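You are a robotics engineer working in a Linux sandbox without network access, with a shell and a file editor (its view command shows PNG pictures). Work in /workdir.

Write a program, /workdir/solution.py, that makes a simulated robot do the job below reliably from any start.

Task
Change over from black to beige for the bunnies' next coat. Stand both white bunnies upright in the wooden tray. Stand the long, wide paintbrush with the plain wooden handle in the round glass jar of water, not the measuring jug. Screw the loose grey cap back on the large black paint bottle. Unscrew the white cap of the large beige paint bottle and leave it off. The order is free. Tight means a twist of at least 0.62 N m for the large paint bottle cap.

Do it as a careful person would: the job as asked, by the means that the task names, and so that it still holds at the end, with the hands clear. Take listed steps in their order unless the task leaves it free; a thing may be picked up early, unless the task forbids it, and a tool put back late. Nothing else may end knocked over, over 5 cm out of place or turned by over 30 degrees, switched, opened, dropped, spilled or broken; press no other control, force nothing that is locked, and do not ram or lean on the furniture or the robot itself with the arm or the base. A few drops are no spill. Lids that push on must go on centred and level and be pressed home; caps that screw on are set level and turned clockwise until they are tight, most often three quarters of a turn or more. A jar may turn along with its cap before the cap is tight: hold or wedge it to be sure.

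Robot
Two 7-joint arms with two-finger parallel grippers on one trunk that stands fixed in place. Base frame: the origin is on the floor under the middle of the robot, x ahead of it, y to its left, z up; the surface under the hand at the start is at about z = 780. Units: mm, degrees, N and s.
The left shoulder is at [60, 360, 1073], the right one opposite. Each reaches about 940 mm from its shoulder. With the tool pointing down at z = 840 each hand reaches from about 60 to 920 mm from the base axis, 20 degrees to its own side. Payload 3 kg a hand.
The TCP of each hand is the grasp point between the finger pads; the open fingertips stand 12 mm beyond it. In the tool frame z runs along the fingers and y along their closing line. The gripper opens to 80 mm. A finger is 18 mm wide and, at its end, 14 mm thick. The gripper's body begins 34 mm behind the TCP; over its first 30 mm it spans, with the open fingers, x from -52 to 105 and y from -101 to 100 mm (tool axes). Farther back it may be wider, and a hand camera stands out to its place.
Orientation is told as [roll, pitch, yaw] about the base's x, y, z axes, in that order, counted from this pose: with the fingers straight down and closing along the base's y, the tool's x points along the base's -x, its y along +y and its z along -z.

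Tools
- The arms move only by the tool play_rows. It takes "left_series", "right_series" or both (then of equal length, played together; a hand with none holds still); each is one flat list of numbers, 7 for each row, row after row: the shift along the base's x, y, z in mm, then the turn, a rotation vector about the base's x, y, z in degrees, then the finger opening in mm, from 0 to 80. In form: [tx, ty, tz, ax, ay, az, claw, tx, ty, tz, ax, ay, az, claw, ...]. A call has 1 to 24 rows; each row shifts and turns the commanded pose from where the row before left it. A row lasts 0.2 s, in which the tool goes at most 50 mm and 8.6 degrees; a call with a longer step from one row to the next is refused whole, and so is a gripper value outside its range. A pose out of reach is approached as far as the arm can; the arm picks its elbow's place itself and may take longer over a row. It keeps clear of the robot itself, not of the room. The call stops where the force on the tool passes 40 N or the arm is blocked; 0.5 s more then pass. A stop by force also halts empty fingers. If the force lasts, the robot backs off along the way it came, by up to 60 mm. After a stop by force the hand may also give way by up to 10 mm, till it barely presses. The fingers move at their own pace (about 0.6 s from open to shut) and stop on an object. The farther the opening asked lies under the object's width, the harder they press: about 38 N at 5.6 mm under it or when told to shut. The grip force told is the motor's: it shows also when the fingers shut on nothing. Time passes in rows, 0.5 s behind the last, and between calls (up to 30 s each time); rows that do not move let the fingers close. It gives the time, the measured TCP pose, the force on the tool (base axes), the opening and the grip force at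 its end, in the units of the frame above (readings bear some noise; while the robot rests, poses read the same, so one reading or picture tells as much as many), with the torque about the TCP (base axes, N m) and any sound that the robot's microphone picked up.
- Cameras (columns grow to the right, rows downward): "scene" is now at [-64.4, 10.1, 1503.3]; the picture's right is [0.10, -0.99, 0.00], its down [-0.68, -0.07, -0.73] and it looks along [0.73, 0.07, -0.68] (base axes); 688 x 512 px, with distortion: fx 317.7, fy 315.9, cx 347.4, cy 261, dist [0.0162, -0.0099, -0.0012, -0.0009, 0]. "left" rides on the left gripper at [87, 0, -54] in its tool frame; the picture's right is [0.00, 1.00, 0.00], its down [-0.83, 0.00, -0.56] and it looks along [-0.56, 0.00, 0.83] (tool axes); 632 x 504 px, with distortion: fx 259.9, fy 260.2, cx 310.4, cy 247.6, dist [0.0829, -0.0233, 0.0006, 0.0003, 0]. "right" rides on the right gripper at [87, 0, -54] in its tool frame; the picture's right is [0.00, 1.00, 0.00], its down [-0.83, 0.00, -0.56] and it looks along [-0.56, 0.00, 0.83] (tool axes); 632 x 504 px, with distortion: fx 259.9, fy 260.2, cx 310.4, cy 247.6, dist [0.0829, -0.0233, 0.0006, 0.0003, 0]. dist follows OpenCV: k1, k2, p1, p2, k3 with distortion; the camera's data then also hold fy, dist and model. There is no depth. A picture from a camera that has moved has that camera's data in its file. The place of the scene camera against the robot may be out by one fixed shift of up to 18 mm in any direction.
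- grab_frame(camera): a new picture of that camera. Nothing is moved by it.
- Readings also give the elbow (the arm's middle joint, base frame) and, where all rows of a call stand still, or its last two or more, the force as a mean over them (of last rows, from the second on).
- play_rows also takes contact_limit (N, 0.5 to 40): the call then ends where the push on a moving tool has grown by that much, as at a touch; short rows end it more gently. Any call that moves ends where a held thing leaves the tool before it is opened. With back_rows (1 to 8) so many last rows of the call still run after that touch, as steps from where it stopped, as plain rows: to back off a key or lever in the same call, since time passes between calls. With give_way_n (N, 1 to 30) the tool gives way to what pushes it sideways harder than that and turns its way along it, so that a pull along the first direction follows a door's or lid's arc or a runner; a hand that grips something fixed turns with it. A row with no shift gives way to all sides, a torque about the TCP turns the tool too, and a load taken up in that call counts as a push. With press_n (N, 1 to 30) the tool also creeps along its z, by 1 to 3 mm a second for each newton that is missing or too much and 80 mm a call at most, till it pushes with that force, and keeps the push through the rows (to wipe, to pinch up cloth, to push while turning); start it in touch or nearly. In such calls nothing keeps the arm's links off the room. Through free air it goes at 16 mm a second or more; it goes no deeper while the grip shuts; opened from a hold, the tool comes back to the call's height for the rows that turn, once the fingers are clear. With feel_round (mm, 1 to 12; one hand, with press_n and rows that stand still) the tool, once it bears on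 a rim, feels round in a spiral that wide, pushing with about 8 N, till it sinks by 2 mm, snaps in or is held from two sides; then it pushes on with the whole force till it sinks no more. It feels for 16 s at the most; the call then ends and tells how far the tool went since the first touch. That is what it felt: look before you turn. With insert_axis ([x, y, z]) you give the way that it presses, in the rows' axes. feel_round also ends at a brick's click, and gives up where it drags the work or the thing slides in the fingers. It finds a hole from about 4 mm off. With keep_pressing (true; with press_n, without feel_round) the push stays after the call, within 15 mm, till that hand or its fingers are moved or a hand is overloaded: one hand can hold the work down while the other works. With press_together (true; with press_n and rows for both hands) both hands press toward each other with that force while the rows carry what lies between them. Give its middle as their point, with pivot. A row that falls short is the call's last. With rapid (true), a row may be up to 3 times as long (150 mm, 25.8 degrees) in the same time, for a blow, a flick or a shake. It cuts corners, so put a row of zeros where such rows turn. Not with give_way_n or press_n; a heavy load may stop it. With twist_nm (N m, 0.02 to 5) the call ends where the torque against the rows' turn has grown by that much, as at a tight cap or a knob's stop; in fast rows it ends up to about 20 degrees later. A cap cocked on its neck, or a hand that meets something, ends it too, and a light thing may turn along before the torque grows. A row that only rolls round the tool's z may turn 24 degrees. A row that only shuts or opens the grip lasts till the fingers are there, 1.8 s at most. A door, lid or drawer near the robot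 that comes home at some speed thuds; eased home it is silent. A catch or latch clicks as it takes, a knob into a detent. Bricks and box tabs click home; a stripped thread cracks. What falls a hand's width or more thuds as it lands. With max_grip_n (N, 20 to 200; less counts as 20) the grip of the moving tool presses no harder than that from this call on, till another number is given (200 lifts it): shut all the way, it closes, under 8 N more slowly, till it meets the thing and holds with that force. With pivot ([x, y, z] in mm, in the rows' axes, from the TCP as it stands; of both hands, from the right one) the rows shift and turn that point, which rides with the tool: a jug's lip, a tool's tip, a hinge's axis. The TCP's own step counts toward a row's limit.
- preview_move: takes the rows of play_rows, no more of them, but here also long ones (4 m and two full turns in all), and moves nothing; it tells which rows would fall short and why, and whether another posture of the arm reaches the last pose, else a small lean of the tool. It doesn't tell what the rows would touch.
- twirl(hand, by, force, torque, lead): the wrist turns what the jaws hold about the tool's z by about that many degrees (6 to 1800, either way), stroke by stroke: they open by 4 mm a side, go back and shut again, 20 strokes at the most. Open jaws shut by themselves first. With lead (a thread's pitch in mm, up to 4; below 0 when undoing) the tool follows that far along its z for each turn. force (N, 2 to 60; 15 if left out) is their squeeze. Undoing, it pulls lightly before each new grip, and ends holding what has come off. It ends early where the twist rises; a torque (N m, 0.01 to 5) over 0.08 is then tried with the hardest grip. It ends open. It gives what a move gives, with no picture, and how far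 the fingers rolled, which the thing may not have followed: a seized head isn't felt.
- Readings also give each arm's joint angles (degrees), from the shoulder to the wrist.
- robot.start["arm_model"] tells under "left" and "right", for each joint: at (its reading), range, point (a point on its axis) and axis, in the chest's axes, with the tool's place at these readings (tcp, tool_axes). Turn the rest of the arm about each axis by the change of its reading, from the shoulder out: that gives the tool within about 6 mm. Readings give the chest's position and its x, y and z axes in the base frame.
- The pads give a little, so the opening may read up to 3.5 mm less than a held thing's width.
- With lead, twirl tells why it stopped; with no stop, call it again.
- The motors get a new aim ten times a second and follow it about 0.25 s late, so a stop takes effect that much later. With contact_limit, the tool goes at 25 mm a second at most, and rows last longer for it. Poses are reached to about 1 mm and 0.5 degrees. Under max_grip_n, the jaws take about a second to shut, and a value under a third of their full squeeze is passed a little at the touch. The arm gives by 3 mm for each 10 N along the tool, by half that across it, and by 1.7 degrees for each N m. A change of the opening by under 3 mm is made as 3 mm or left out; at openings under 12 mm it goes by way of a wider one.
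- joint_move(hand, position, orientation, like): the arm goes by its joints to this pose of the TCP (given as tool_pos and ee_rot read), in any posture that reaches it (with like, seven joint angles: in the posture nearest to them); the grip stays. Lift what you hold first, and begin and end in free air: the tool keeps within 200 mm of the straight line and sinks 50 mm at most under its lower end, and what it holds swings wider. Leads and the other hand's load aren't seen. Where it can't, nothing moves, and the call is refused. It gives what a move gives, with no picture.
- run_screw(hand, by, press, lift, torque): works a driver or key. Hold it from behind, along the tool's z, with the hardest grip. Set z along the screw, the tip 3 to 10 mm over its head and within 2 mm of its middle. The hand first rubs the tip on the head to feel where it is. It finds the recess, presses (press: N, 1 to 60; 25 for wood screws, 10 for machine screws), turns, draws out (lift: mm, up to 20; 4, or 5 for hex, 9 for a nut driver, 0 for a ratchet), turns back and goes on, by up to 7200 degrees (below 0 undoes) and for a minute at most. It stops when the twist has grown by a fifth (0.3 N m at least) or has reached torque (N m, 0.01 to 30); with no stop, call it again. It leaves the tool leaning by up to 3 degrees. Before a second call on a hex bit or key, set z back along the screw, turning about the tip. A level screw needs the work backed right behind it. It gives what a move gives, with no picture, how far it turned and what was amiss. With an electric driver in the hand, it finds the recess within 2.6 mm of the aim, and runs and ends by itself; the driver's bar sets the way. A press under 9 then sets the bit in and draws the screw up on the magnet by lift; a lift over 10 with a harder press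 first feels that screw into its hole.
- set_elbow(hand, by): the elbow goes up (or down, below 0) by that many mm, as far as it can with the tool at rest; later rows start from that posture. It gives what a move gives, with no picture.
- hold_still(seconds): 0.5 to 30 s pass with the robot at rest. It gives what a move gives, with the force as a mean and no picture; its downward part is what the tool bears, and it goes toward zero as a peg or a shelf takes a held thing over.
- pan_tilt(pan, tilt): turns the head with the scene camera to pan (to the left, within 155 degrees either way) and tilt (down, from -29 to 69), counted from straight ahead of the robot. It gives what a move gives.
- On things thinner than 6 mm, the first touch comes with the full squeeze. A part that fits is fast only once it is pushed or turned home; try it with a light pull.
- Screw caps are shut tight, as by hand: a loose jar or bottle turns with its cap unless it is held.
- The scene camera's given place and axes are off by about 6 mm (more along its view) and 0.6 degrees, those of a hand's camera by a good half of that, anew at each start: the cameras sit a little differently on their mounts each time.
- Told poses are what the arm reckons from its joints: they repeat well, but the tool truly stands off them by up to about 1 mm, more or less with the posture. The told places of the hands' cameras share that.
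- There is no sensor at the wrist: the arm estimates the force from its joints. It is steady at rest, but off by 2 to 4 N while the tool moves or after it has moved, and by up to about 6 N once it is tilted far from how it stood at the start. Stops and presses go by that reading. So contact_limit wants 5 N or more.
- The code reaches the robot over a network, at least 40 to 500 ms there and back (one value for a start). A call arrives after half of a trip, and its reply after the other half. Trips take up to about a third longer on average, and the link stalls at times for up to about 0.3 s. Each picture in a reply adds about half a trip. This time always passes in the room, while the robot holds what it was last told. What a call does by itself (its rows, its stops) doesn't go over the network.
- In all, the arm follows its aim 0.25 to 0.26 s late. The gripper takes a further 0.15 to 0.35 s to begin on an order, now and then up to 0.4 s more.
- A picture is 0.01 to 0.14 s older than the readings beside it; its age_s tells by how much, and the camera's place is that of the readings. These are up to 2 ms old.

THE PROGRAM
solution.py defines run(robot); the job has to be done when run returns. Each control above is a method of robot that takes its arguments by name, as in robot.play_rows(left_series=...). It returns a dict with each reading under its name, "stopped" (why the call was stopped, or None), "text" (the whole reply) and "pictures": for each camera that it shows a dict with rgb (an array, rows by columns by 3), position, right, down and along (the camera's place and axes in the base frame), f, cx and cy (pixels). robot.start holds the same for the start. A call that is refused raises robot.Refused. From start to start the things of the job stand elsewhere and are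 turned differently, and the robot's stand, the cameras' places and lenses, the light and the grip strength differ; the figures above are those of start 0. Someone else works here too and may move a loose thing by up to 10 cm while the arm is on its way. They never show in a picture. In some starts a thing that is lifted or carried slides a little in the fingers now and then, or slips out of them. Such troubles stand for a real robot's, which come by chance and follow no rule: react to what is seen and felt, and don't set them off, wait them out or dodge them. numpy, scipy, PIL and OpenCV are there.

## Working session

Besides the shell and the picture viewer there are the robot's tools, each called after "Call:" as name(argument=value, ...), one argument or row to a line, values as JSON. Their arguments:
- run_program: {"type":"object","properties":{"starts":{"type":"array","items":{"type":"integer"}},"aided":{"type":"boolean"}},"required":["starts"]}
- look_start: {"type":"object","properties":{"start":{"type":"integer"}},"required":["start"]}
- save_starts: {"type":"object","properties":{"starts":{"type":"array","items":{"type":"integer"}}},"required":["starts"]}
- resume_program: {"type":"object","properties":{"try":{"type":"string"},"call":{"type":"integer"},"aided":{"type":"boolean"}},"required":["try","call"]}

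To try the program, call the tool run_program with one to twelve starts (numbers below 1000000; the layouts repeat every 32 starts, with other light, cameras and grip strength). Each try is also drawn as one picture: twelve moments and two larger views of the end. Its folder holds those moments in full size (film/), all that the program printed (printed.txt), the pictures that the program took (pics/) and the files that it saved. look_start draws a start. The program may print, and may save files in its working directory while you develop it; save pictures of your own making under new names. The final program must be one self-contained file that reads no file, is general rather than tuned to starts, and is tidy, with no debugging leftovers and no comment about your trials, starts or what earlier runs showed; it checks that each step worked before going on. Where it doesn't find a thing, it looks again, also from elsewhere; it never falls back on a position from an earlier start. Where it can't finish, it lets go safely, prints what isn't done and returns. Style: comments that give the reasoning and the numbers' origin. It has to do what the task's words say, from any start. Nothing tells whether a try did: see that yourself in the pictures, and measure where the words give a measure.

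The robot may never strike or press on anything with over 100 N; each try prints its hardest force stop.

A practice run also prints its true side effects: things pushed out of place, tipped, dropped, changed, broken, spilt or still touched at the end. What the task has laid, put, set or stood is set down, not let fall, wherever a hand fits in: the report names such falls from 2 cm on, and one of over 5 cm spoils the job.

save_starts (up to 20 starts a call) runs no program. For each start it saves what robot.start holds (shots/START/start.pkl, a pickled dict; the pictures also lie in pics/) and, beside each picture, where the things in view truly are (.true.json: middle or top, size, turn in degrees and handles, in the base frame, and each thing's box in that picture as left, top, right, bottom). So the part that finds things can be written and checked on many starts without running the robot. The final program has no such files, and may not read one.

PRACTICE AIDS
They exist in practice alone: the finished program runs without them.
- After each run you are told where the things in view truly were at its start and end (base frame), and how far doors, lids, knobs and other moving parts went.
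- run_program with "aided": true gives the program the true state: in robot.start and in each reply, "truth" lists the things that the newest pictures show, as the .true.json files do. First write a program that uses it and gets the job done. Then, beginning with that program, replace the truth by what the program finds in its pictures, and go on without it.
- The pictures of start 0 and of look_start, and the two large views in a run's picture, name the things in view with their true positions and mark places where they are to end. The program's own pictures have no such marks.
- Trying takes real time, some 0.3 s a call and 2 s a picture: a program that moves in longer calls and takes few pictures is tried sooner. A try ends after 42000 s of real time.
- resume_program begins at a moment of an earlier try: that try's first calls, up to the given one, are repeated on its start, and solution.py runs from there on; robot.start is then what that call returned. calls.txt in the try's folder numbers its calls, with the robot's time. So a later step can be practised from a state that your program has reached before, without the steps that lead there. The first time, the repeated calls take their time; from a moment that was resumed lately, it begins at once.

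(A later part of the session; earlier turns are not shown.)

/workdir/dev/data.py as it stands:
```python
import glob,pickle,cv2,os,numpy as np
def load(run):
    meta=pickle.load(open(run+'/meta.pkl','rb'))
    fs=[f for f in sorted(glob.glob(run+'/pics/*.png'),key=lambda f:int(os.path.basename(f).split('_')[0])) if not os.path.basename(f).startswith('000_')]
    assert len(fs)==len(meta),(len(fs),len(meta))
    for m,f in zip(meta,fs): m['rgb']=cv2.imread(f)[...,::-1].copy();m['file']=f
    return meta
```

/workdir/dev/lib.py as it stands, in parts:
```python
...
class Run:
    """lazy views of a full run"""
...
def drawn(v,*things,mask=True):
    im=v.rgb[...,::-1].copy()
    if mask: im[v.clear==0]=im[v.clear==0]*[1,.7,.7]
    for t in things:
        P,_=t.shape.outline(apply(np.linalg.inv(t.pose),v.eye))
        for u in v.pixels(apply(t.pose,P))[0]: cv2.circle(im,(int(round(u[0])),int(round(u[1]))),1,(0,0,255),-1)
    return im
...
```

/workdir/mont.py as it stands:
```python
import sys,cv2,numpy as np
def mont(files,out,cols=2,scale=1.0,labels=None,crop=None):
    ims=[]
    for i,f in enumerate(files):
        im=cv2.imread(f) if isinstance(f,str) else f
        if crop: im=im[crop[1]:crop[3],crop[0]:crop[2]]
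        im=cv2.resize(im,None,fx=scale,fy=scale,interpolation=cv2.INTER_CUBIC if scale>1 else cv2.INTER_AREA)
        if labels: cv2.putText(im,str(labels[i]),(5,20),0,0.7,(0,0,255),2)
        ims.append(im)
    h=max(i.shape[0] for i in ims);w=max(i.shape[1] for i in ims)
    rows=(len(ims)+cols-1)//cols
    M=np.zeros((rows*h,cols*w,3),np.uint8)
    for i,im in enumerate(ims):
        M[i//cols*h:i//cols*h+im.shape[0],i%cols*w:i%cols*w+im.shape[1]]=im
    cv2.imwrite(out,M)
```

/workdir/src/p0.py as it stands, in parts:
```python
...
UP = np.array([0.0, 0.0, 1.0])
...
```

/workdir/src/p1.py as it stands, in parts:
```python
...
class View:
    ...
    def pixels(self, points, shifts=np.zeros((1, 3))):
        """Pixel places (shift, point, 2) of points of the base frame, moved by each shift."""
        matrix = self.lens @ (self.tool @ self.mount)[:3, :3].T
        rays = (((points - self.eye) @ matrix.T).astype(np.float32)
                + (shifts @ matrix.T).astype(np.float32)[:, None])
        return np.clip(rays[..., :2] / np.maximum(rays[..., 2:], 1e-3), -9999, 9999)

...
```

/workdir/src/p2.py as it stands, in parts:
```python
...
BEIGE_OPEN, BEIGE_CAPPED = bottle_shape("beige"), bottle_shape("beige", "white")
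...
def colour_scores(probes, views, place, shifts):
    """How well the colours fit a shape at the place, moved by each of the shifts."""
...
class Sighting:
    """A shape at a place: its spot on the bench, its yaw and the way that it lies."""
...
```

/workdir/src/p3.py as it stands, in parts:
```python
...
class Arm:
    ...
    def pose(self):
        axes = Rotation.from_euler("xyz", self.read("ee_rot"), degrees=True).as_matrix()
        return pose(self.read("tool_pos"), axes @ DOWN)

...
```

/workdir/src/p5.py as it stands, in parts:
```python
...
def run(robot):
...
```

```bash
cd /workdir && cat src/p5.py
```

```text
# -------------------------------------------------------------------- the job

KINDS = {"tray": [TRAY], "jar": [JAR], "brush": [BRUSH], "grey cap": [GREY_CAP],
         "black bottle": [BLACK_OPEN, BLACK_CAPPED], "beige bottle": [BEIGE_CAPPED, BEIGE_OPEN],
         "first bunny": [BUNNY], "second bunny": [BUNNY]}
BUNNIES = ("first bunny", "second bunny")
TIGHT = 0.9     # N m: the 0.62 asked for and twice the scatter of the torque reading
TRIES = 6       # how often a step is begun before it is given up


class Job:
    def __init__(self, robot):
        self.arms = [Arm(robot, "left"), Arm(robot, "right")]
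        self.things = {}        # the latest sighting of each thing that is not in a hand
        self.leads = {}         # other places where the survey thought it saw it
        self.bench, self.surveys = None, 0
        self.set_down = []      # where bunnies have been set in the tray
        self.holder = None      # the arm that holds a bottle
        self.screwed, self.tight = 0, False     # how far the grey cap has been turned

    # ------------------------------------------------------------- looking

    def floor(self, spots):
        """Height of what a thing would stand on at these spots."""
        heights = np.full(len(spots), TABLE)
        if "tray" in self.things:
            inside = np.abs(apply(np.linalg.inv(self.things["tray"].pose), np.c_[spots, heights]))
            heights += Tray.FLOOR * (inside[:, :2] < [140, 65]).all(1)
        return heights

    def find(self, name, views, around=None):
        """Sightings of a thing in the views, best first."""
        found = []
        for shape in KINDS[name]:
            floor = self.floor if shape in (BUNNY, GREY_CAP, BRUSH) else lambda spots: 0 * spots[:, 0] + TABLE
            found += search(shape, views, self.bench.spots(shape.pitch, around), floor,
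                            8 if around is None else 4)
        twins = [self.things[other] for other in BUNNIES
                 if name in BUNNIES and other != name and other in self.things]
        return sorted((one for one in found if all(one.gap(twin) > 30 for twin in twins)),
                      key=lambda one: -one.score)

    def survey(self):
        """Look over the whole bench, from somewhat different angles each time."""
        views, swing = [], (0, 20, -20)[self.surveys % 3]
        if self.bench:
            self.clear_hands()
        for arm in self.arms:
            arm.move(arm.parking)
            arm.straighten()
        for arm in self.arms:
            own = []
            for x, y, yaw in ((400, 500, 15), (400, 170, 0), (640, 170, 0)):
                arm.move(pose([x, y * arm.side, 1060], turn(z=(yaw + swing) * arm.side) @ turn(y=10) @ DOWN))
                own.append(arm.snap())
            arm.move(arm.parking)
            if not self.surveys:
                arm.mount = calibrate_mount(own)
                for view in own:
                    view.mount = arm.mount
            views += own
        self.bench, self.surveys = Bench(views), self.surveys + 1
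        self.things = {name: thing for name, thing in self.things.items() if name not in KINDS}
        for name in KINDS:
            self.leads[name] = self.find(name, views)
            if self.leads[name] and (self.leads[name][0].sure or name in BUNNIES):
                self.things[name] = self.leads[name][0]
        self.bench.note_clutter(self.things.values())

    def close_views(self, thing, arm):
        """Three pictures of a thing from just above it, from different sides."""
        line = (thing.spot - arm.shoulder) * [1, 1, 0]
        over = arm.shoulder + unit(line) * np.clip(np.linalg.norm(line), 340, 760)     # in easy reach
        height = max(970, (thing.balls[:, 2] + thing.balls[:, 3]).max() + 70)
        views = []
        for yaw in azimuth(line) + np.array([-55, 0, 55]):
            tool = upright_tool(over - 20 * heading(yaw), height, yaw)
            self.travel(arm, self.lowest_clear(arm, tool, tool, height)[0])
            views.append(arm.snap())
        return views

    def inspect(self, name, arm=None):
        """Look at a thing from close by; if it is not there, follow the other leads."""
        leads, tried = ([self.things[name]] if name in self.things else []) + self.leads[name], []
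        while leads and len(tried) < 4:
            lead = leads.pop(0)
            if any(lead.gap(other) < 30 for other in tried):
                continue
            tried.append(lead)
            free = [one for one in self.arms if one is not self.holder]
            looker = arm or min(free, key=lambda one: np.linalg.norm(one.shoulder - lead.spot))
            found = [one for one in self.find(name, self.close_views(lead, looker), lead.spot) if one.sure]
            near = [one for one in found if one.gap(lead) < 40 and one.score > found[0].score - 0.3]
            if near:
                self.things[name] = near[0]
                return near[0]
            leads = found[:1] + leads
        self.things.pop(name, None)
        raise Trouble(f"the {name} was not found")

    def still_there(self, name, arm):
        """Whether a picture from where the hand is now shows the thing where it was."""
        views, before = [arm.snap()], self.things[name]
        now, shape = polish(before, views), before.shape
        rivals = [one.edges for one in self.find(name, views, before.spot) if one.gap(before) > shape.play]
        return now.gap(before) < shape.play and now.edges > max([shape.least[1], *rivals])

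    # -------------------------------------------------------------- moving

    def room(self, *without):
        """The room that the things, but for the named ones, and the holding arm leave."""
        others = [thing for name, thing in self.things.items() if name not in without]
        others += [self.holder] if self.holder else []
        return Room(np.maximum(height_map(others), self.bench.clutter))

    def lowest_clear(self, arm, start, goal, lowest):
        """Both poses raised to the lowest level at which the way between them is clear.

        A load is carried low, so that it falls little if it slips. An empty hand
        passes above the bottles, wherever someone may have put them.
        """
        room, points = self.room(), arm.points
        bottom = TABLE + (CLUTTER_HEIGHT + 10 if arm.load else 165)
        for level in range(int(lowest), 1120, 12):
            ends = [raised(end, max(0, level - end[2, 3])) for end in (start, goal)]
            path = arm.path(*ends, 15)
            if (path[:, 2, :3] @ points.T + path[:, 2, 3:]).min() > bottom and room.gaps(path, points).min() >= 18:
                break
        return ends

    def travel(self, arm, goal):
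        """Up, across and straight down to a pose, the other arm being out of the way."""
        for other in self.arms:
            if other not in (arm, self.holder) and apart(other.pose, other.parking) > 20:
                self.travel_alone(other, other.parking)
        self.travel_alone(arm, goal)

    def travel_alone(self, arm, goal):
        start, end = self.lowest_clear(arm, arm.pose, goal, 830)
        step = 25 if arm.load else 40
        if start[2, 3] > arm.pose[2, 3] + 1:
            arm.move(start, step)
        arm.move(end, step)
        arm.straighten()
        if end[2, 3] > goal[2, 3] + 1:
            arm.move(goal, step, contact_limit=10)

    def approach(self, name, plan):
        """Go to the pose that plan() gives, and plan anew if the thing has been moved meanwhile."""
        for _ in range(3):
            arm, tool, choice = plan()
            self.travel(arm, tool)
            if self.still_there(name, arm):
                return arm, choice
            self.inspect(name, arm)
        raise Trouble(f"the {name} is not where it seemed to be")

    def fetch(self, name, grasps, places, arms):
        """Pick a thing up so that it can be put at one of the places; returns the arm.

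        Where that is too cramped or too far, it is moved to bare bench instead.
        """
        def plan():
            thing, room = self.things[name], self.room(name)
            merit, arm, grasp = best_grasp(arms, thing, grasps(thing), places(), room)
            direct = merit > -40
            if not direct:
                other = best_grasp(arms, thing, grasps(thing), spare_places(thing, self.bench, room), room)
                direct = merit > other[0] - 15
                merit, arm, grasp = (merit, arm, grasp) if direct else other
            if arm is None:
                raise Trouble(f"there is no room to grasp the {name}")
            arm.grip(grasp.opening)
            return arm, thing.pose @ grasp.pose @ BACK, (grasp, direct)

        for _ in range(4):
            arm, (grasp, direct) = self.approach(name, plan)
            thing = self.things[name]
            arm.move(thing.pose @ grasp.pose, 5, contact_limit=8)
            width = arm.grip(0)
            if abs(width - grasp.width) > 2 + 0.25 * grasp.width:
                raise Trouble(f"the {name} is not in the fingers as it should be")
            arm.load = Load(self.things.pop(name), arm.pose, width, grasp.opening)
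            arm.move(raised(arm.pose, 25), 6)
            if direct:
                return arm
            self.put_aside(arm, name, thing)
            self.inspect(name)
        raise Trouble(f"no good hold on the {name} was found")

    def place_for(self, arm, places, *without):
        """The tool pose that puts the load at the best of the places."""
        merit, tool = best_place(arm, places, arm.load.pose, arm.load.opening, self.room(*without))
        if merit == -np.inf:
            raise Trouble("there is no room to set the load down")
        return tool

    def lower(self, arm, tool, early):
        """Lower the load until it touches, which may be at most so many mm above the pose."""
        touched = arm.feel(raised(tool, -12), 1.6, contact_limit=6)
        if not touched or arm.pose[2, 3] > tool[2, 3] + early:
            raise Trouble("the load did not touch down where it should")

    def let_go(self, arm, name):
        """Open, note where the thing has been left, and draw back along the fingers."""
        load = arm.load
        left = arm.pose @ load.pose
        rest = int(np.argmax([way[2, :3] @ left[2, :3] for way in load.shape.rests]))
        footing = left @ np.linalg.inv(load.shape.rests[rest])
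        spot = [*footing[:2, 3], self.floor(footing[None, :2, 3])[0]]
        self.things[name] = Sighting(load.shape, spot, azimuth(footing[:, 0]), rest)
        arm.grip(load.opening)
        arm.move(arm.pose @ BACK, 12)

    def put_aside(self, arm, name, thing):
        """Set the load down on bare bench near where the thing was."""
        tool = self.place_for(arm, spare_places(thing, self.bench, self.room()))
        self.travel(arm, raised(tool, 32))
        self.lower(arm, tool, 30)
        self.let_go(arm, name)

    def retire(self, arm):
        """Put back what an arm holds, open its fingers and park it."""
        if arm.load:
            self.travel_alone(arm, raised(arm.load.origin, 32))
            arm.feel(raised(arm.load.origin, -10), 1.6, contact_limit=6)
        if arm.pose[2, 3] < 965:
            arm.grip(min(OPEN, arm.read("opening") + 30))
            arm.feel(arm.pose @ BACK, 12)
        self.holder = None if arm is self.holder else self.holder
        try:
            self.travel_alone(arm, arm.parking)
        except Trouble:     # a joint is at its limit; high up there is room to swing the arm round
            arm.feel(raised(arm.pose, 1100 - arm.pose[2, 3]), 20)
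            arm.swing(raised(arm.parking, 40), arm.postures(arm.parking[None])[0][0])
        arm.grip(OPEN)

    def clear_hands(self):
        """The holder leaves last: the other hand is above it."""
        for arm in sorted(self.arms, key=lambda one: one is self.holder):
            self.retire(arm)

    # --------------------------------------------------------------- steps
    # Each looks first, does nothing if it is done already, and returns whether it was.

    def in_tray(self, name):
        """Whether a bunny stands in the tray, and was set there rather than fell there."""
        bunny = self.things[name]
        inside = np.abs(apply(np.linalg.inv(self.things["tray"].pose), bunny.spot))
        return (not bunny.rest and (inside[:2] < [120, 45]).all()
                and any(bunny.gap(left) < 30 for left in self.set_down))

    def stand_bunnies(self):
        for name in ("tray", *BUNNIES):
            self.inspect(name)
        todo = [name for name in BUNNIES if not self.in_tray(name)]
        # The one nearer to the tray goes first and is then out of the other's way.
        for name in sorted(todo, key=lambda one: self.things[one].gap(self.things["tray"])):
            twin = BUNNIES[name == BUNNIES[0]]

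            def places():
                return tray_places(self.things["tray"], [self.things[twin]])

            def plan():
                tool = self.place_for(arm, places())
                return arm, raised(tool, 50), tool

            arm = self.fetch(name, bunny_grasps, lambda: [] if self.things[name].rest else places(), self.arms)
            _, tool = self.approach("tray", plan)
            arm.move(raised(tool, 26), 5, contact_limit=8)
            self.lower(arm, tool, 12)       # the rim is 16 mm above the floor
            self.let_go(arm, name)
            self.set_down.append(self.things[name])
            self.retire(arm)
        return not todo

    def take_hold(self, name, cap=None):
        """Hold a bottle from the side; returns the other arm and the holder's azimuth."""
        def plan():
            holder, turner, way = best_hold(self.arms, self.things[name], cap, self.room(name))
            return holder, holding_pose(self.things[name], way) @ BACK, (turner, way)

        holder, (turner, way) = self.approach(name, plan)
        holder.move(holding_pose(self.things[name], way), 5, contact_limit=8)
        if abs(holder.grip(0) - 48) > 5:
            raise Trouble(f"the {name} is not in the fingers as it should be")
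        self.holder, views = holder, []
        for end in (-STROKE / 2, STROKE / 2):       # the fingers may have shifted it a little
            self.travel(turner, upright_tool(self.things[name].spot, 1000, way + end))
            views.append(turner.snap())
        self.things[name] = polish(self.things[name], views)
        return turner, way

    def regrip(self, arm, bottle, way, sense):
        """Take a cap on its bottle anew for a stroke in that sense; returns the idle torque.

        The torque reading includes the joint's friction, so it is taken after a short
        run in the sense of the stroke. The fingers stay within 40 degrees of square
        to the holding hand; at about 50 they would meet it.
        """
        arm.grip(64)
        arm.move(upright_tool(bottle.spot, CAP_GRIP, way - sense * (STROKE / 2 + 3)))
        arm.twist(6 * sense, 2)
        idle = arm.read("torque")[2]
        if abs(arm.grip(0) - 51) > 4:
            raise Trouble("the cap is not in the fingers as it should be")
        return idle

    def screw_tight(self, arm, bottle, way):
        """Turn the cap until it resists, then from a fresh grip in small steps until it is tight."""
        idles, resists = [], False
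        for _ in range(16):
            idles.append(self.regrip(arm, bottle, way, -1))
            if not resists:
                # Sinking by 2 mm presses the cap onto its thread with some 6 N.
                turned, resists = arm.twist(-STROKE, 24, sink=2, twist_nm=0.6)
                self.screwed -= turned
                continue
            # The hands give by 4 degrees for each N m, and at some angles the bottle
            # slips in its holder for up to 15 degrees.
            for step in range(16):
                self.screwed -= arm.twist(-1.5, 1, sink=0 if step else 4)[0]
                if arm.read("torque")[2] - np.median(idles) > TIGHT:
                    if self.screwed > 250:      # the thread takes nearly a full turn
                        return
                    self.unscrew(arm, bottle, way, self.screwed + STROKE)   # cocked: let it drop level
                    self.screwed = 0
                    break
            resists = False
        raise Trouble("the grey cap did not get tight")

    def unscrew(self, arm, bottle, way, degrees):
        """Turn a cap back by at least so much, slowly in the stroke that loosens it."""
        for stroke in range(int(np.ceil(degrees / STROKE))):
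            self.regrip(arm, bottle, way, 1)
            arm.twist(STROKE, 9 if stroke else 24)

    def close_black(self):
        bottle = self.inspect("black bottle")
        capped = bottle.shape is BLACK_CAPPED
        if capped and self.tight:
            return True
        turner, way = self.take_hold("black bottle", None if capped else self.inspect("grey cap"))
        bottle = self.things["black bottle"]
        if capped:
            turner.move(upright_tool(bottle.spot, CAP_GRIP, way + STROKE / 2), 5, contact_limit=8)
        else:
            self.screwed, self.tight = 0, False
            above = [(pose(bottle.spot + 220 * UP, turn(z=yaw)), 0) for yaw in range(0, 360, 30)]
            self.fetch("grey cap", cap_grasps, lambda: above, [turner])
            # A cap rests on the start of the thread 130 mm up, or 13 mm higher on the lip.
            held = np.linalg.inv(turner.load.pose)
            tool = pose(bottle.spot + 130 * UP, turn(z=way - azimuth(held[:3, 1]) + 90)) @ held
            self.travel(turner, raised(tool, 32))
            self.lower(turner, tool, 22)
            if turner.pose[2, 3] > tool[2, 3] + 5:      # it has only 1.5 mm of play
                turner.play([[0] * 6] * 5, press_n=10, feel_round=5)
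            if turner.pose[2, 3] > tool[2, 3] + 8:
                raise Trouble("the grey cap did not go onto the neck")
        self.things["black bottle"] = Sighting(BLACK_CAPPED, bottle.spot)
        self.screw_tight(turner, bottle, way)
        self.tight = True
        self.clear_hands()
        return False

    def open_beige(self):
        if self.inspect("beige bottle").shape is BEIGE_OPEN:
            return True
        turner, way = self.take_hold("beige bottle")
        bottle = self.things["beige bottle"]
        turner.move(upright_tool(bottle.spot, CAP_GRIP, way - STROKE / 2), 5, contact_limit=8)
        # The thread is a turn and a quarter long; from then on a light pull tells if it is off.
        for degrees in (500, 140, 140, 280):
            self.unscrew(turner, bottle, way, degrees)
            on = turner.pose
            if not turner.feel(raised(on, 14), 2, contact_limit=10):
                break
        else:
            raise Trouble("the white cap did not come off")
        cap = Sighting(WHITE_CAP, bottle.spot + (turner.pose[2, 3] - on[2, 3] + 130) * UP)
        turner.load = Load(cap, turner.pose, 51, 72)
        turner.load.origin = raised(on, 2)
        self.things["beige bottle"] = Sighting(BEIGE_OPEN, bottle.spot)
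        turner.move(raised(on, 45), 6)
        self.put_aside(turner, "white cap", cap)
        self.clear_hands()
        return False

    def brush_stands(self):
        """Whether the brush is seen to stand in the jar."""
        wet = self.things["wet brush"]
        arm = min(self.arms, key=lambda one: np.linalg.norm(one.shoulder - wet.spot))
        views = self.close_views(wet, arm)
        jars = [jar for jar in self.find("jar", views, wet.spot) if jar.sure]
        guess = Sighting(WET_BRUSH, jars[0].spot if jars else wet.spot)
        self.things["wet brush"] = polish(best_near(guess, views, 6, 3, Brush.yaws, [0]), views)
        return self.things["wet brush"].sure

    def stand_brush(self):
        if "wet brush" in self.things and self.brush_stands():
            return True
        self.things.pop("wet brush", None)
        self.inspect("jar")
        self.inspect("brush")
        arm = self.fetch("brush", brush_grasps, lambda: jar_places(self.things["jar"]), self.arms)

        def plan():
            """The hand hides the jar once the brush is steep, so it looks first with the brush level."""
            tool = self.place_for(arm, jar_places(self.things["jar"]))
            level = turn(z=azimuth((tool @ arm.load.pose)[:3, 0])) @ arm.load.pose[:3, :3].T
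            return arm, pose(self.things["jar"].spot + 195 * UP, level), tool

        _, tool = self.approach("jar", plan)
        along = (tool @ arm.load.pose)[:3, 0]
        # The tip goes in down the jar's middle and then along the brush to the wall.
        middle = pose(-26 * along / np.linalg.norm(along[:2])) @ tool
        self.travel(arm, raised(middle, 65))
        arm.move(middle, 5, contact_limit=6)
        arm.feel(tool, 2, contact_limit=6)
        if np.linalg.norm((arm.pose - tool)[:3, 3]) > 20:
            raise Trouble("the brush did not go into the jar")
        arm.grip(arm.load.opening)
        self.things["wet brush"] = Sighting(WET_BRUSH, self.things["jar"].spot, azimuth(along))
        arm.move(arm.pose @ BACK, 12)
        self.retire(arm)
        return False


def run(robot):
    job = Job(robot)
    # Low things first; the brush comes last because it then stands in the arms' way.
    steps = {"standing the bunnies in the tray": job.stand_bunnies,
             "screwing the grey cap onto the black bottle": job.close_black,
             "taking the white cap off the beige bottle": job.open_beige,
             "standing the brush in the jar": job.stand_brush}
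    queue, undone, tries, lost = list(steps), [], dict.fromkeys(steps, 0), True
    while queue:
        title = queue.pop(0)
        try:
            if lost:
                job.survey()
            lost = False
            if steps[title]():
                continue
            queue.append(title)     # it counts as done only once a fresh look has shown that
        except (Trouble, robot.Refused) as trouble:
            print(f"While {title}: {trouble}.")
            queue.insert(0, title)
            lost = True
        tries[title] += 1
        if tries[title] == TRIES:
            queue.remove(title)
            undone.append(title)
    with suppress(Trouble, robot.Refused):
        job.clear_hands()
    print("Not done: " + "; ".join(undone) + "." if undone else "All done.")
```

```bash
cd /workdir && cat dev/tail.py dev/lib.py dev/sum.sh dev/ed.py mk.sh && sed -n 58,80p src/p2.py
```

```text
# ---- dev logging
import pickle, time, traceback
_MAXT,_MAXS=5,1500
_L=open('log.txt','w');_meta=[];_T={};_now=[0];_seen=set()
def _log(*a): print('%6.1f'%_now[0],*a,file=_L,flush=True)
def _f(a,n=1): return ' '.join(('%.'+str(n)+'f')%v for v in np.ravel(a))
_NAMES={id(v):k for k,v in list(globals().items()) if isinstance(v,Shape)}
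_TN={'BUNNY':'bunny figurine','TRAY':'wooden tray','BRUSH':'wide flat paintbrush','JAR':'rinse jar','GREY_CAP':'large paint bottle cap','WHITE_CAP':'large paint bottle cap','WET_BRUSH':'rinse jar'}
def _s(x):
    n=_NAMES[id(x.shape)];out='%s(%s y%.0f r%d c%.2f e%.2f)'%(n,_f(x.spot,0),x.yaw,x.rest,x.colour,x.edges)
    c=apply(x.pose,[0,0,29.5 if x.shape is BUNNY else 0]);ts=_T.get(_TN.get(n,'large paint bottle'),[])
    if ts:
        t=min(ts,key=lambda t:np.linalg.norm((c-t['centre'])[:2]));out+=' err %s'%_f((c-t['centre'])[:2])
    return out
def _truth(r):
    new={}
    for t in r.get('truth') or []:
        if 'centre' in t and t['name'] in (*_TN.values(),'large paint bottle'): new.setdefault(t['name'],[]).append(t)
    for n,ts in new.items():
        for t in ts:
            k=(n,*np.round(np.array(t['centre'])/4),round(t['tilt']/6))
            if not any(o['name']==n and np.linalg.norm(np.subtract(o['centre'],t['centre']))<2.5 and abs(o['tilt']-t['tilt'])<4 and abs((o['yaw']-t['yaw']+180)%360-180)<6 for o in _T.get(n,[])):
                _log('      TRUE',n,_f(t['centre'],0),'yaw',t['yaw'],'tilt',t['tilt'])
        _T[n]=ts+[o for o in _T.get(n,[]) if all(np.linalg.norm(np.subtract(o['centre'],t['centre']))>8 for t in ts)][:4]
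def _wrap(cls,name,after):
    old=getattr(cls,name) if cls else globals()[name]
    def new(*a,**k):
        r=old(*a,**k);after(r,*a,**k);return r
    setattr(cls,name,new) if cls else globals().__setitem__(name,new)
_play=Arm.play
def _p(self,rows,**k):
    if _now[0]>_MAXS: raise _Cap()
    try: return _play(self,rows,**k)
    finally:
        r=self.readings;_now[0]=r['time'];_truth(r);t=r['text']
        if r['stopped'] or 'leant' in t or 'hardest' in t: _log('   stop',self.name,_f(self.coordinates(self.pose)),'|',' '.join(t.split('head pan')[1].split('\n')[1:])[:260])
Arm.play=_p
def _snap(self):
    r=self.robot.grab_frame(camera=self.name);p=r['pictures'][self.name];_truth(r)
    v=View(p,self.pose,float(self.read('opening')),self.mount,self.load.hulls if self.load else ())
    q={k:x for k,x in p.items() if k!='rgb'};q.update(truth=r.get('truth'),cam=self.name,tag=traceback.extract_stack()[-2].name,tool=v.tool,opening=v.opening,load=v.load,time=_now[0]);_meta.append(q);pickle.dump(_meta,open('meta.pkl','wb'));v.n=len(_meta)-1
    return v
Arm.snap=_snap
_wrap(Job,'find',lambda r,s,n,v,around=None:_log('  find',n,'v%d+%d'%(v[0].n,len(v)),*[_s(x) for x in r[:2]]))
_wrap(Job,'inspect',lambda r,s,n,*a:_log('inspect',n,_s(r)))
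_wrap(Job,'still_there',lambda r,s,n,a:_log('still',n,r))
_wrap(Job,'brush_stands',lambda r,s:_log('wet',r,_s(s.things['wet brush'])))
_wrap(Job,'take_hold',lambda r,s,n,*a:_log('held',_s(s.things[n]),r[1],'q',_f(s.holder.read('joint angles'),0),'ik',_f(s.holder.postures(s.holder.pose[None])[0],0)))
_wrap(Job,'lower',lambda r,s,a,t,w:_log('lowered',_f((a.pose-t)[:3,3])))
_wrap(Job,'travel_alone',lambda r,s,a,g:_log('  at',a.name,_f(a.coordinates(g),0),'q',_f(a.read('joint angles'),0)))
_wrap(Arm,'grip',lambda r,s,o:o==0 and _log('  grip',s.name,r,'F',s.read('grip_force'),'T',s.read('torque')[2]))
_wrap(Arm,'twist',lambda r,s,d,n,**k:_log('  twist',d,'%.1f'%r[0],'T',s.read('torque')[2],'other',s.readings[('left' if s.side<0 else 'right')+'_torque'][2],'F',_f(s.read('ft_force')),'z',s.pose[2,3]))
_wrap(None,'best_grasp',lambda r,*a:_log('grasp %.0f'%r[0],r[1] and (r[1].name,_f(r[2].pose[:3,3],0),'cost %.0f'%r[2].cost)))
_print=print
class _Cap(BaseException): pass
_nt=[0]
def _init(self,*a):
    Exception.__init__(self,*a);_log('TROUBLE',*a);_nt[0]+=1
    if _nt[0]>=_MAXT: raise _Cap()
Trouble.__init__=_init
_run=run
def run(robot):
    _truth(robot.start);t0=time.process_time()
    try: _run(robot)
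    except _Cap: print('DEV CAP')
    finally: print('time %.0f cpu %.0f pictures %d'%(_now[0],time.process_time()-t0,len(_meta)))
import sys,glob,pickle,os,time
sys.path[:0]=['/workdir/dev','/workdir']
from data import load
from mont import mont
for _f in sorted(glob.glob('/workdir/src/p[0-9].py')): exec(compile(open(_f).read(),_f,'exec'))
np.set_printoptions(precision=2,suppress=True,linewidth=170)
def views(run,cal=True):
    m=load(run);V=[]
    for p in m:
        v=View(p,p['tool'],p['opening']);v.tag=p['tag'];v.cam=p['cam'];v.truth=p['truth'];v.p=p;V.append(v)
    for h in('left','right'):
        f=run+f'/mount_{h}.npy'
        if not os.path.exists(f) or cal=='new': np.save(f,calibrate_mount([v for v in V if v.cam==h][:3]))
        for v in V:
            if v.cam==h and cal: v.mount=np.load(f)
    return V
def truth(V):
    T={}
    for v in V:
        for t in v.truth:
            if 'centre' in t: T[(t['name'],tuple(t['centre']))]=t
    g=lambda n:[t for (k,c),t in T.items() if k==n]
    o={'bunnies':g('bunny figurine'),'jar':g('rinse jar')[0],'brush':g('wide flat paintbrush')[0],'tray':g('wooden tray')[0]}
    caps=sorted(g('large paint bottle cap'),key=lambda t:t['centre'][2]);o['cap']=caps[0]
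    b=sorted(g('large paint bottle'),key=lambda t:np.hypot(*np.subtract(t['centre'],caps[-1]['centre'])[:2]));o['beige'],o['black']=b[0],b[-1]
    return o
RUNS=sorted(glob.glob('/workdir/runs/010_*'))
def warp(v,o,a,b,w,h,img=None):
    i,j=np.meshgrid(np.arange(w),np.arange(h));P=np.array(o)+i[...,None]*np.array(a)+j[...,None]*np.array(b)
    uv=v.pixels(P.reshape(-1,3))[0].reshape(h,w,2)
    return cv2.remap(v.rgb if img is None else img,uv,None,cv2.INTER_CUBIC)
class Run:
    """lazy views of a full run"""
    def __init__(s,run):
        s.run=run=run if run.startswith('/') else '/workdir/runs/'+run;s.meta=pickle.load(open(run+'/meta.pkl','rb'))
        s.files=[f for f in sorted(glob.glob(run+'/pics/*.png'),key=lambda f:int(os.path.basename(f).split('_')[0])) if not os.path.basename(f).startswith('000_')]
        s.mount={}
        for h in('left','right'):
            f=run+f'/mount_{h}.npy'
            if not os.path.exists(f): np.save(f,calibrate_mount([s[i] for i in [i for i,m in enumerate(s.meta) if m['cam']==h][:3]]))
            s.mount[h]=np.load(f)
    def __getitem__(s,i):
        if isinstance(i,slice): return [s[k] for k in range(*i.indices(len(s.meta)))]
        p=dict(s.meta[i]);p['rgb']=cv2.imread(s.files[i])[...,::-1].copy()
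        v=View(p,p['tool'],p['opening'],s.mount.get(p['cam'],MOUNT),p['load']);v.truth=p['truth'];v.n=i;v.time=p['time'];return v
    def tagged(s,tag): return [i for i,m in enumerate(s.meta) if m['tag']==tag]
def drawn(v,*things,mask=True):
    im=v.rgb[...,::-1].copy()
    if mask: im[v.clear==0]=im[v.clear==0]*[1,.7,.7]
    for t in things:
        P,_=t.shape.outline(apply(np.linalg.inv(t.pose),v.eye))
        for u in v.pixels(apply(t.pose,P))[0]: cv2.circle(im,(int(round(u[0])),int(round(u[1]))),1,(0,0,255),-1)
    return im
def S(x): return '(%.1f %.1f y%.0f r%d c%.2f e%.2f)'%(*x.spot[:2],x.yaw,x.rest,x.colour,x.edges)
#!/bin/sh
# short summary of runs
for d in "$@"; do echo "== $d $(tail -2 $d/printed.txt | tr '\n' ' ')"; grep -E "TROUBLE|still .* False|wet |held|lowered|grasp -([2-9][0-9]|inf)|sank|leant|hardest" $d/log.txt | sed -e 's/ q .*//' -e 's/; the commanded.*//' | cut -c1-200; grep "twist -1.5" $d/log.txt | awk '{printf "%s ", $6} END {print ""}'; done
def sub(f,a,b):
    f='/workdir/'+f;s=open(f).read();assert s.count(a)==1,(f,s.count(a),a);open(f,'w').write(s.replace(a,b))
#!/bin/sh
cd /workdir; if [ "$1" = final ]; then cat src/p[0-9].py > solution.py; else cat src/p[0-9].py dev/tail.py > solution.py; fi; python -m py_compile solution.py && wc -l solution.py
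            half = np.degrees(np.arccos(radius / reach))
            rim = heading(azimuth(eye) + np.linspace(-half, half, 15))
            lines += [strokes(r * rim + z * UP, 99) for r, z in self.near]
            lines += [strokes([radius * u + foot * UP, radius * u + top * UP]) for u in rim[[0, -1]]]
        return [np.vstack(part) for part in zip(*lines)]


class Tray(Shape):
    FLOOR = 5
    yaws, pitch, turned_probes = np.arange(0, 180, 6), 10, True
    play = 12       # the outline may settle on the inner or the outer edge of the rim

    def __init__(self):
        self.rim = self.frame(149, 74, 21, 6)
        super().__init__(
            [("bamboo", grid([-125, -60, 0, 60, 125], [-50, 0, 50], [10]), 0, 1),
             ("bamboo", self.frame(170, 95, 10, 50)[0], 0, -1)],
            [(*point, 6) for point in self.frame(145, 70, 16, 5)[0]]
            + [(x, 0, self.FLOOR - 70, 70) for x in range(-80, 81, 20)], least=(0.35, 0.5))

    @staticmethod
    def frame(x, y, z, pitch):
        return strokes([(x, y, z), (-x, y, z), (-x, -y, z), (x, -y, z), (x, y, z)], pitch)
```

```bash
cd /workdir && grep -n -i "beige\|TROUBLE" runs/019_start8/log.txt | cut -c1-260 | head -50; echo; grep -n -i "beige\|TROUBLE" runs/019_start26/log.txt | cut -c1-260 | head -24
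```

```text
15:  26.5   find beige bottle v0+6 BEIGE_CAPPED(333 -181 780 y0 r0 c0.47 e0.83) err 1.2 0.0 BEIGE_CAPPED(409 131 780 y0 r0 c0.50 e0.28) err -218.0 229.2
135: 381.6   find beige bottle v29+3 BEIGE_CAPPED(332 -181 780 y0 r0 c0.84 e1.09) err 0.5 -0.2 BEIGE_OPEN(332 -181 780 y0 r0 c0.47 e0.90) err 0.5 0.0
136: 381.6 inspect beige bottle BEIGE_CAPPED(332 -181 780 y0 r0 c0.84 e1.09) err 0.5 -0.2
138: 399.4   find beige bottle v32+1 BEIGE_CAPPED(332 -180 780 y0 r0 c0.53 e0.88) err -0.2 0.8 BEIGE_OPEN(321 -206 780 y0 r0 c0.02 e1.00) err -10.8 -25.5
139: 399.4 still beige bottle False
143: 418.1   find beige bottle v33+3 BEIGE_CAPPED(332 -181 780 y0 r0 c0.86 e1.06) err 0.2 0.0 BEIGE_OPEN(332 -181 780 y0 r0 c0.47 e0.89) err 0.5 0.0
144: 418.1 inspect beige bottle BEIGE_CAPPED(332 -181 780 y0 r0 c0.86 e1.06) err 0.2 0.0
146: 434.8   find beige bottle v36+1 BEIGE_CAPPED(332 -180 780 y0 r0 c0.52 e0.85) err -0.2 0.5 BEIGE_OPEN(321 -206 780 y0 r0 c0.03 e1.02) err -10.8 -25.5
147: 434.8 still beige bottle False
151: 453.4   find beige bottle v37+3 BEIGE_CAPPED(332 -181 780 y0 r0 c0.86 e1.07) err 0.5 0.0 BEIGE_OPEN(332 -181 780 y0 r0 c0.48 e0.89) err 0.5 0.0
152: 453.4 inspect beige bottle BEIGE_CAPPED(332 -181 780 y0 r0 c0.86 e1.07) err 0.5 0.0
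154: 470.1   find beige bottle v40+1 BEIGE_CAPPED(332 -180 780 y0 r0 c0.52 e0.87) err -0.2 0.5 BEIGE_OPEN(320 -206 780 y0 r0 c0.04 e0.94) err -11.5 -24.5
155: 470.1 still beige bottle False
159: 488.6   find beige bottle v41+3 BEIGE_CAPPED(332 -181 780 y0 r0 c0.87 e1.06) err 0.5 0.0 BEIGE_OPEN(332 -181 780 y0 r0 c0.49 e0.88) err 0.5 0.0
160: 488.6 inspect beige bottle BEIGE_CAPPED(332 -181 780 y0 r0 c0.87 e1.06) err 0.5 0.0
161: 488.6 TROUBLE the beige bottle is not where it seemed to be
169: 521.0   find beige bottle v44+6 BEIGE_CAPPED(396 99 780 y0 r0 c0.55 e0.34) err 64.2 280.0 BEIGE_CAPPED(438 159 780 y0 r0 c0.47 e0.27) err -191.2 256.2
175: 546.3   find beige bottle v50+3 BEIGE_CAPPED(396 78 780 y0 r0 c0.56 e0.05) err 63.8 258.5 BEIGE_CAPPED(450 198 780 y0 r0 c0.43 e0.12) err -179.0 294.5
179: 557.2   find beige bottle v53+3 BEIGE_CAPPED(416 133 780 y0 r0 c0.53 e0.05) err -213.0 229.8 BEIGE_CAPPED(460 244 780 y0 r0 c0.47 e0.07) err -169.5 341.0
183: 567.8   find beige bottle v56+3 BEIGE_CAPPED(356 60 780 y0 r0 c0.56 e0.03) err 23.5 240.5 BEIGE_CAPPED(322 64 780 y0 r0 c0.51 e0.07) err -10.2 244.5
187: 578.3   find beige bottle v59+3 BEIGE_CAPPED(463 220 780 y0 r0 c0.47 e0.13) err -166.0 317.2 BEIGE_CAPPED(428 160 780 y0 r0 c0.49 e0.08) err -201.2 256.5
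188: 578.3 TROUBLE the beige bottle was not found
196: 608.4   find beige bottle v62+6 BEIGE_CAPPED(331 -181 780 y0 r0 c0.57 e0.87) err -1.0 -0.2 BEIGE_CAPPED(411 121 780 y0 r0 c0.48 e0.24) err -218.0 217.8
202: 632.4   find beige bottle v68+3 BEIGE_CAPPED(332 -181 780 y0 r0 c0.86 e1.08) err 0.5 0.0 BEIGE_OPEN(332 -181 780 y0 r0 c0.48 e0.91) err 0.5 0.0
203: 632.4 inspect beige bottle BEIGE_CAPPED(332 -181 780 y0 r0 c0.86 e1.08) err 0.5 0.0
205: 649.0   find beige bottle v71+1 BEIGE_CAPPED(331 -180 780 y0 r0 c0.54 e0.87) err -0.8 0.5 BEIGE_OPEN(320 -206 780 y0 r0 c0.03 e0.93) err -12.0 -24.5
206: 649.0 still beige bottle False
210: 667.5   find beige bottle v72+3 BEIGE_CAPPED(332 -181 780 y0 r0 c0.87 e1.08) err 0.5 0.0 BEIGE_OPEN(333 -181 780 y0 r0 c0.49 e0.90) err 0.8 0.2
211: 667.5 inspect beige bottle BEIGE_CAPPED(332 -181 780 y0 r0 c0.87 e1.08) err 0.5 0.0
213: 684.1   find beige bottle v75+1 BEIGE_CAPPED(332 -180 780 y0 r0 c0.55 e0.85) err -0.2 0.5 BEIGE_OPEN(321 -206 780 y0 r0 c0.03 e0.98) err -11.0 -25.2
214: 684.1 still beige bottle False
218: 702.7   find beige bottle v76+3 BEIGE_CAPPED(332 -181 780 y0 r0 c0.86 e1.08) err 0.5 0.0 BEIGE_OPEN(333 -181 780 y0 r0 c0.48 e0.90) err 0.8 0.2
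219: 702.7 inspect beige bottle BEIGE_CAPPED(332 -181 780 y0 r0 c0.86 e1.08) err 0.5 0.0
221: 719.4   find beige bottle v79+1 BEIGE_CAPPED(332 -181 780 y0 r0 c0.53 e0.89) err -0.2 0.0 BEIGE_OPEN(331 -180 780 y0 r0 c0.32 e0.82) err -0.8 0.8
222: 719.4 still beige bottle False
226: 738.1   find beige bottle v80+3 BEIGE_CAPPED(332 -181 780 y0 r0 c0.88 e1.07) err 0.5 0.0 BEIGE_OPEN(332 -181 780 y0 r0 c0.50 e0.89) err 0.5 0.0
227: 738.1 inspect beige bottle BEIGE_CAPPED(332 -181 780 y0 r0 c0.88 e1.07) err 0.5 0.0
228: 738.1 TROUBLE the beige bottle is not where it seemed to be
236: 769.9   find beige bottle v83+6 BEIGE_CAPPED(333 -181 780 y0 r0 c0.48 e0.90) err 1.2 0.0 BEIGE_CAPPED(410 132 780 y0 r0 c0.57 e0.27) err -219.2 228.8
242: 792.0   find beige bottle v89+3 BEIGE_CAPPED(332 -181 780 y0 r0 c0.86 e1.09) err 0.5 0.0 BEIGE_OPEN(333 -181 780 y0 r0 c0.48 e0.90) err 0.8 0.0
243: 792.0 inspect beige bottle BEIGE_CAPPED(332 -181 780 y0 r0 c0.86 e1.09) err 0.5 0.0
245: 808.6   find beige bottle v92+1 BEIGE_CAPPED(332 -181 780 y0 r0 c0.52 e0.89) err 0.0 0.0 BEIGE_OPEN(321 -206 780 y0 r0 c0.03 e0.97) err -11.2 -25.2
246: 808.6 still beige bottle False
250: 827.1   find beige bottle v93+3 BEIGE_CAPPED(332 -181 780 y0 r0 c0.87 e1.07) err 0.5 0.0 BEIGE_OPEN(332 -181 780 y0 r0 c0.49 e0.88) err 0.5 0.2
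251: 827.1 inspect beige bottle BEIGE_CAPPED(332 -181 780 y0 r0 c0.87 e1.07) err 0.5 0.0
253: 843.7   find beige bottle v96+1 BEIGE_CAPPED(332 -180 780 y0 r0 c0.52 e0.90) err -0.5 0.8 BEIGE_OPEN(321 -206 780 y0 r0 c0.03 e1.00) err -11.2 -25.0
254: 843.7 still beige bottle False
258: 862.3   find beige bottle v97+3 BEIGE_CAPPED(332 -181 780 y0 r0 c0.87 e1.09) err 0.5 0.0 BEIGE_OPEN(332 -181 780 y0 r0 c0.49 e0.91) err 0.5 0.0
259: 862.3 inspect beige bottle BEIGE_CAPPED(332 -181 780 y0 r0 c0.87 e1.09) err 0.5 0.0
261: 879.0   find beige bottle v100+1 BEIGE_CAPPED(332 -180 780 y0 r0 c0.53 e0.90) err -0.2 0.5 BEIGE_OPEN(321 -206 780 y0 r0 c0.02 e0.96) err -11.0 -25.5

15:  30.2   find beige bottle v0+6 BEIGE_CAPPED(257 -120 780 y0 r0 c0.42 e0.91) err -0.8 0.5 BEIGE_OPEN(257 -120 780 y0 r0 c0.10 e0.83) err -1.0 0.8
49: 129.3 TROUBLE the left hand did not get to its goal: it fell short
136: 413.2   find beige bottle v29+3 BEIGE_CAPPED(257 -121 780 y0 r0 c0.48 e1.10) err -0.8 0.2 BEIGE_CAPPED(279 -72 780 y0 r0 c0.36 e0.10) err 20.8 49.5
137: 413.2 inspect beige bottle BEIGE_CAPPED(257 -121 780 y0 r0 c0.48 e1.10) err -0.8 0.2
139: 429.9   find beige bottle v32+1 BEIGE_CAPPED(258 -120 780 y0 r0 c0.33 e0.83) err -0.5 0.8 BEIGE_OPEN(241 -101 780 y0 r0 c0.04 e0.86) err -16.8 19.8
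140: 429.9 still beige bottle False
144: 450.6   find beige bottle v33+3 BEIGE_CAPPED(257 -121 780 y0 r0 c0.48 e1.11) err -0.8 0.2 BEIGE_CAPPED(296 -72 780 y0 r0 c0.34 e0.11) err 38.0 48.8
145: 450.6 inspect beige bottle BEIGE_CAPPED(257 -121 780 y0 r0 c0.48 e1.11) err -0.8 0.2
147: 467.3   find beige bottle v36+1 BEIGE_CAPPED(258 -120 780 y0 r0 c0.30 e0.84) err -0.5 1.0 BEIGE_OPEN(220 -154 780 y0 r0 c-0.01 e1.01) err -38.5 -32.8
148: 467.3 still beige bottle False
152: 486.7   find beige bottle v37+3 BEIGE_CAPPED(257 -121 780 y0 r0 c0.48 e1.10) err -0.8 0.2 BEIGE_CAPPED(296 -72 780 y0 r0 c0.34 e0.11) err 38.2 49.0
153: 486.7 inspect beige bottle BEIGE_CAPPED(257 -121 780 y0 r0 c0.48 e1.10) err -0.8 0.2
155: 503.4   find beige bottle v40+1 BEIGE_CAPPED(258 -120 780 y0 r0 c0.33 e0.84) err -0.2 1.0 BEIGE_OPEN(219 -153 780 y0 r0 c-0.02 e1.04) err -39.0 -32.0
156: 503.4 still beige bottle False
160: 522.7   find beige bottle v41+3 BEIGE_CAPPED(257 -121 780 y0 r0 c0.49 e1.07) err -0.8 0.2 BEIGE_CAPPED(296 -72 780 y0 r0 c0.34 e0.11) err 38.0 49.0
161: 522.7 inspect beige bottle BEIGE_CAPPED(257 -121 780 y0 r0 c0.49 e1.07) err -0.8 0.2
162: 522.7 TROUBLE the beige bottle is not where it seemed to be
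170: 561.4   find beige bottle v44+6 BEIGE_OPEN(257 -120 780 y0 r0 c0.11 e0.88) err -1.0 0.5 BEIGE_CAPPED(725 -367 780 y0 r0 c0.33 e0.47) err 147.0 -369.2
176: 586.9   find beige bottle v50+3 BEIGE_CAPPED(258 -121 780 y0 r0 c0.47 e1.09) err -0.5 0.2 BEIGE_CAPPED(332 -75 780 y0 r0 c0.35 e0.06) err 74.5 46.2
177: 586.9 inspect beige bottle BEIGE_CAPPED(258 -121 780 y0 r0 c0.47 e1.09) err -0.5 0.2
179: 603.9   find beige bottle v53+1 BEIGE_CAPPED(257 -120 780 y0 r0 c0.34 e0.84) err -0.8 1.2 BEIGE_OPEN(220 -154 780 y0 r0 c-0.02 e0.98) err -38.5 -33.0
180: 603.9 still beige bottle False
184: 624.6   find beige bottle v54+3 BEIGE_CAPPED(258 -121 780 y0 r0 c0.47 e1.07) err -0.5 0.2 BEIGE_CAPPED(296 -72 780 y0 r0 c0.34 e0.11) err 38.0 49.0
185: 624.6 inspect beige bottle BEIGE_CAPPED(258 -121 780 y0 r0 c0.47 e1.07) err -0.5 0.2
```

```bash
cd /workdir && cat dev/mont.py; cat > dev/t.py <<'E'
from lib import *
R=Run('019_start8');Q=Run('019_start26')
a=drawn(R[32],Sighting(BEIGE_CAPPED,[332,-181,780]));b=drawn(R[32],Sighting(BEIGE_OPEN,[321,-206,780]))
c=drawn(Q[36],Sighting(BEIGE_CAPPED,[257,-121,780]));d=drawn(Q[36],Sighting(BEIGE_OPEN,[220,-154,780]))
cv2.imwrite('/tmp/a.png',np.vstack([np.hstack([a,b]),np.hstack([c,d])]))
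E
cd dev && python t.py
```

```text
cat: dev/mont.py: No such file or directory
```

View /tmp/a.png

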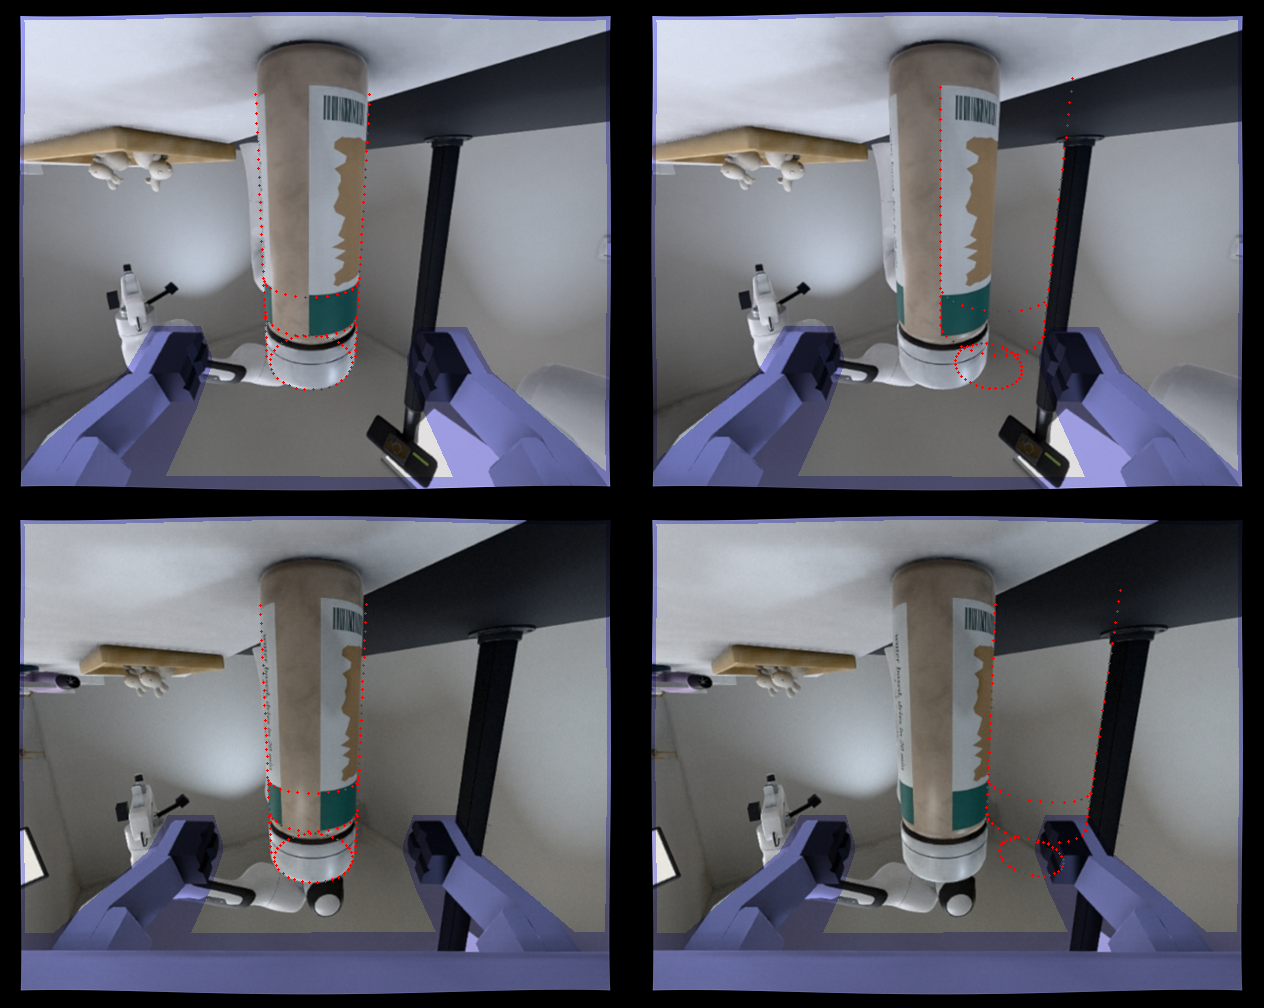

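```bash
cd /workdir && cat > dev/t.py <<'E'
from lib import *
R=Run('019_start8');Q=Run('019_start26')
ims=[]
for run,sp,ks in((R,[332,-181,780],[(0,6),(44,50),(62,68),(29,32)]),(Q,[257,-121,780],[(0,6),(44,50),(29,32)])):
    for a,b in ks:
        V=run[a:b]
        print(a,b,[(p[0],round(float(colour_scores([p],V,pose(sp),np.zeros((1,3)))[0]),2)) for p in BEIGE_CAPPED.probes])
        row=[]
        for v in V:
            u=v.pixels(np.array([sp])+75*UP)[0,0]
            if 0<u[0]<632 and 0<u[1]<504:
                im=cv2.copyMakeBorder(drawn(v,Sighting(BEIGE_CAPPED,sp)),150,150,150,150,0);x,y=u.astype(int);row.append(im[y:y+300,x:x+300])
        ims+=row
        print(len(row))
while len(ims)%5: ims.append(0*ims[0])
cv2.imwrite('/tmp/a.png',np.vstack([np.hstack(ims[i:i+5]) for i in range(0,len(ims),5)]))
E
cd dev && python t.py
```

```text
0 6 [('beige', 0.1), ('black', -0.0), ('beige', -0.01), ('teal', 0.01), ('white', 0.38)]
1
44 50 [('beige', 0.13), ('black', -0.0), ('beige', -0.0), ('teal', 0.02), ('white', 0.38)]
1
62 68 [('beige', 0.21), ('black', -0.0), ('beige', -0.02), ('teal', 0.0), ('white', 0.38)]
2
29 32 [('beige', 0.22), ('black', -0.01), ('beige', -0.0), ('teal', 0.29), ('white', 0.38)]
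3
0 6 [('beige', 0.11), ('black', -0.0), ('beige', -0.0), ('teal', 0.0), ('white', 0.32)]
1
44 50 [('beige', 0.01), ('black', -0.0), ('beige', -0.0), ('teal', 0.07), ('white', 0.0)]
1
29 32 [('beige', 0.05), ('black', -0.01), ('beige', -0.02), ('teal', 0.12), ('white', 0.35)]
3
```

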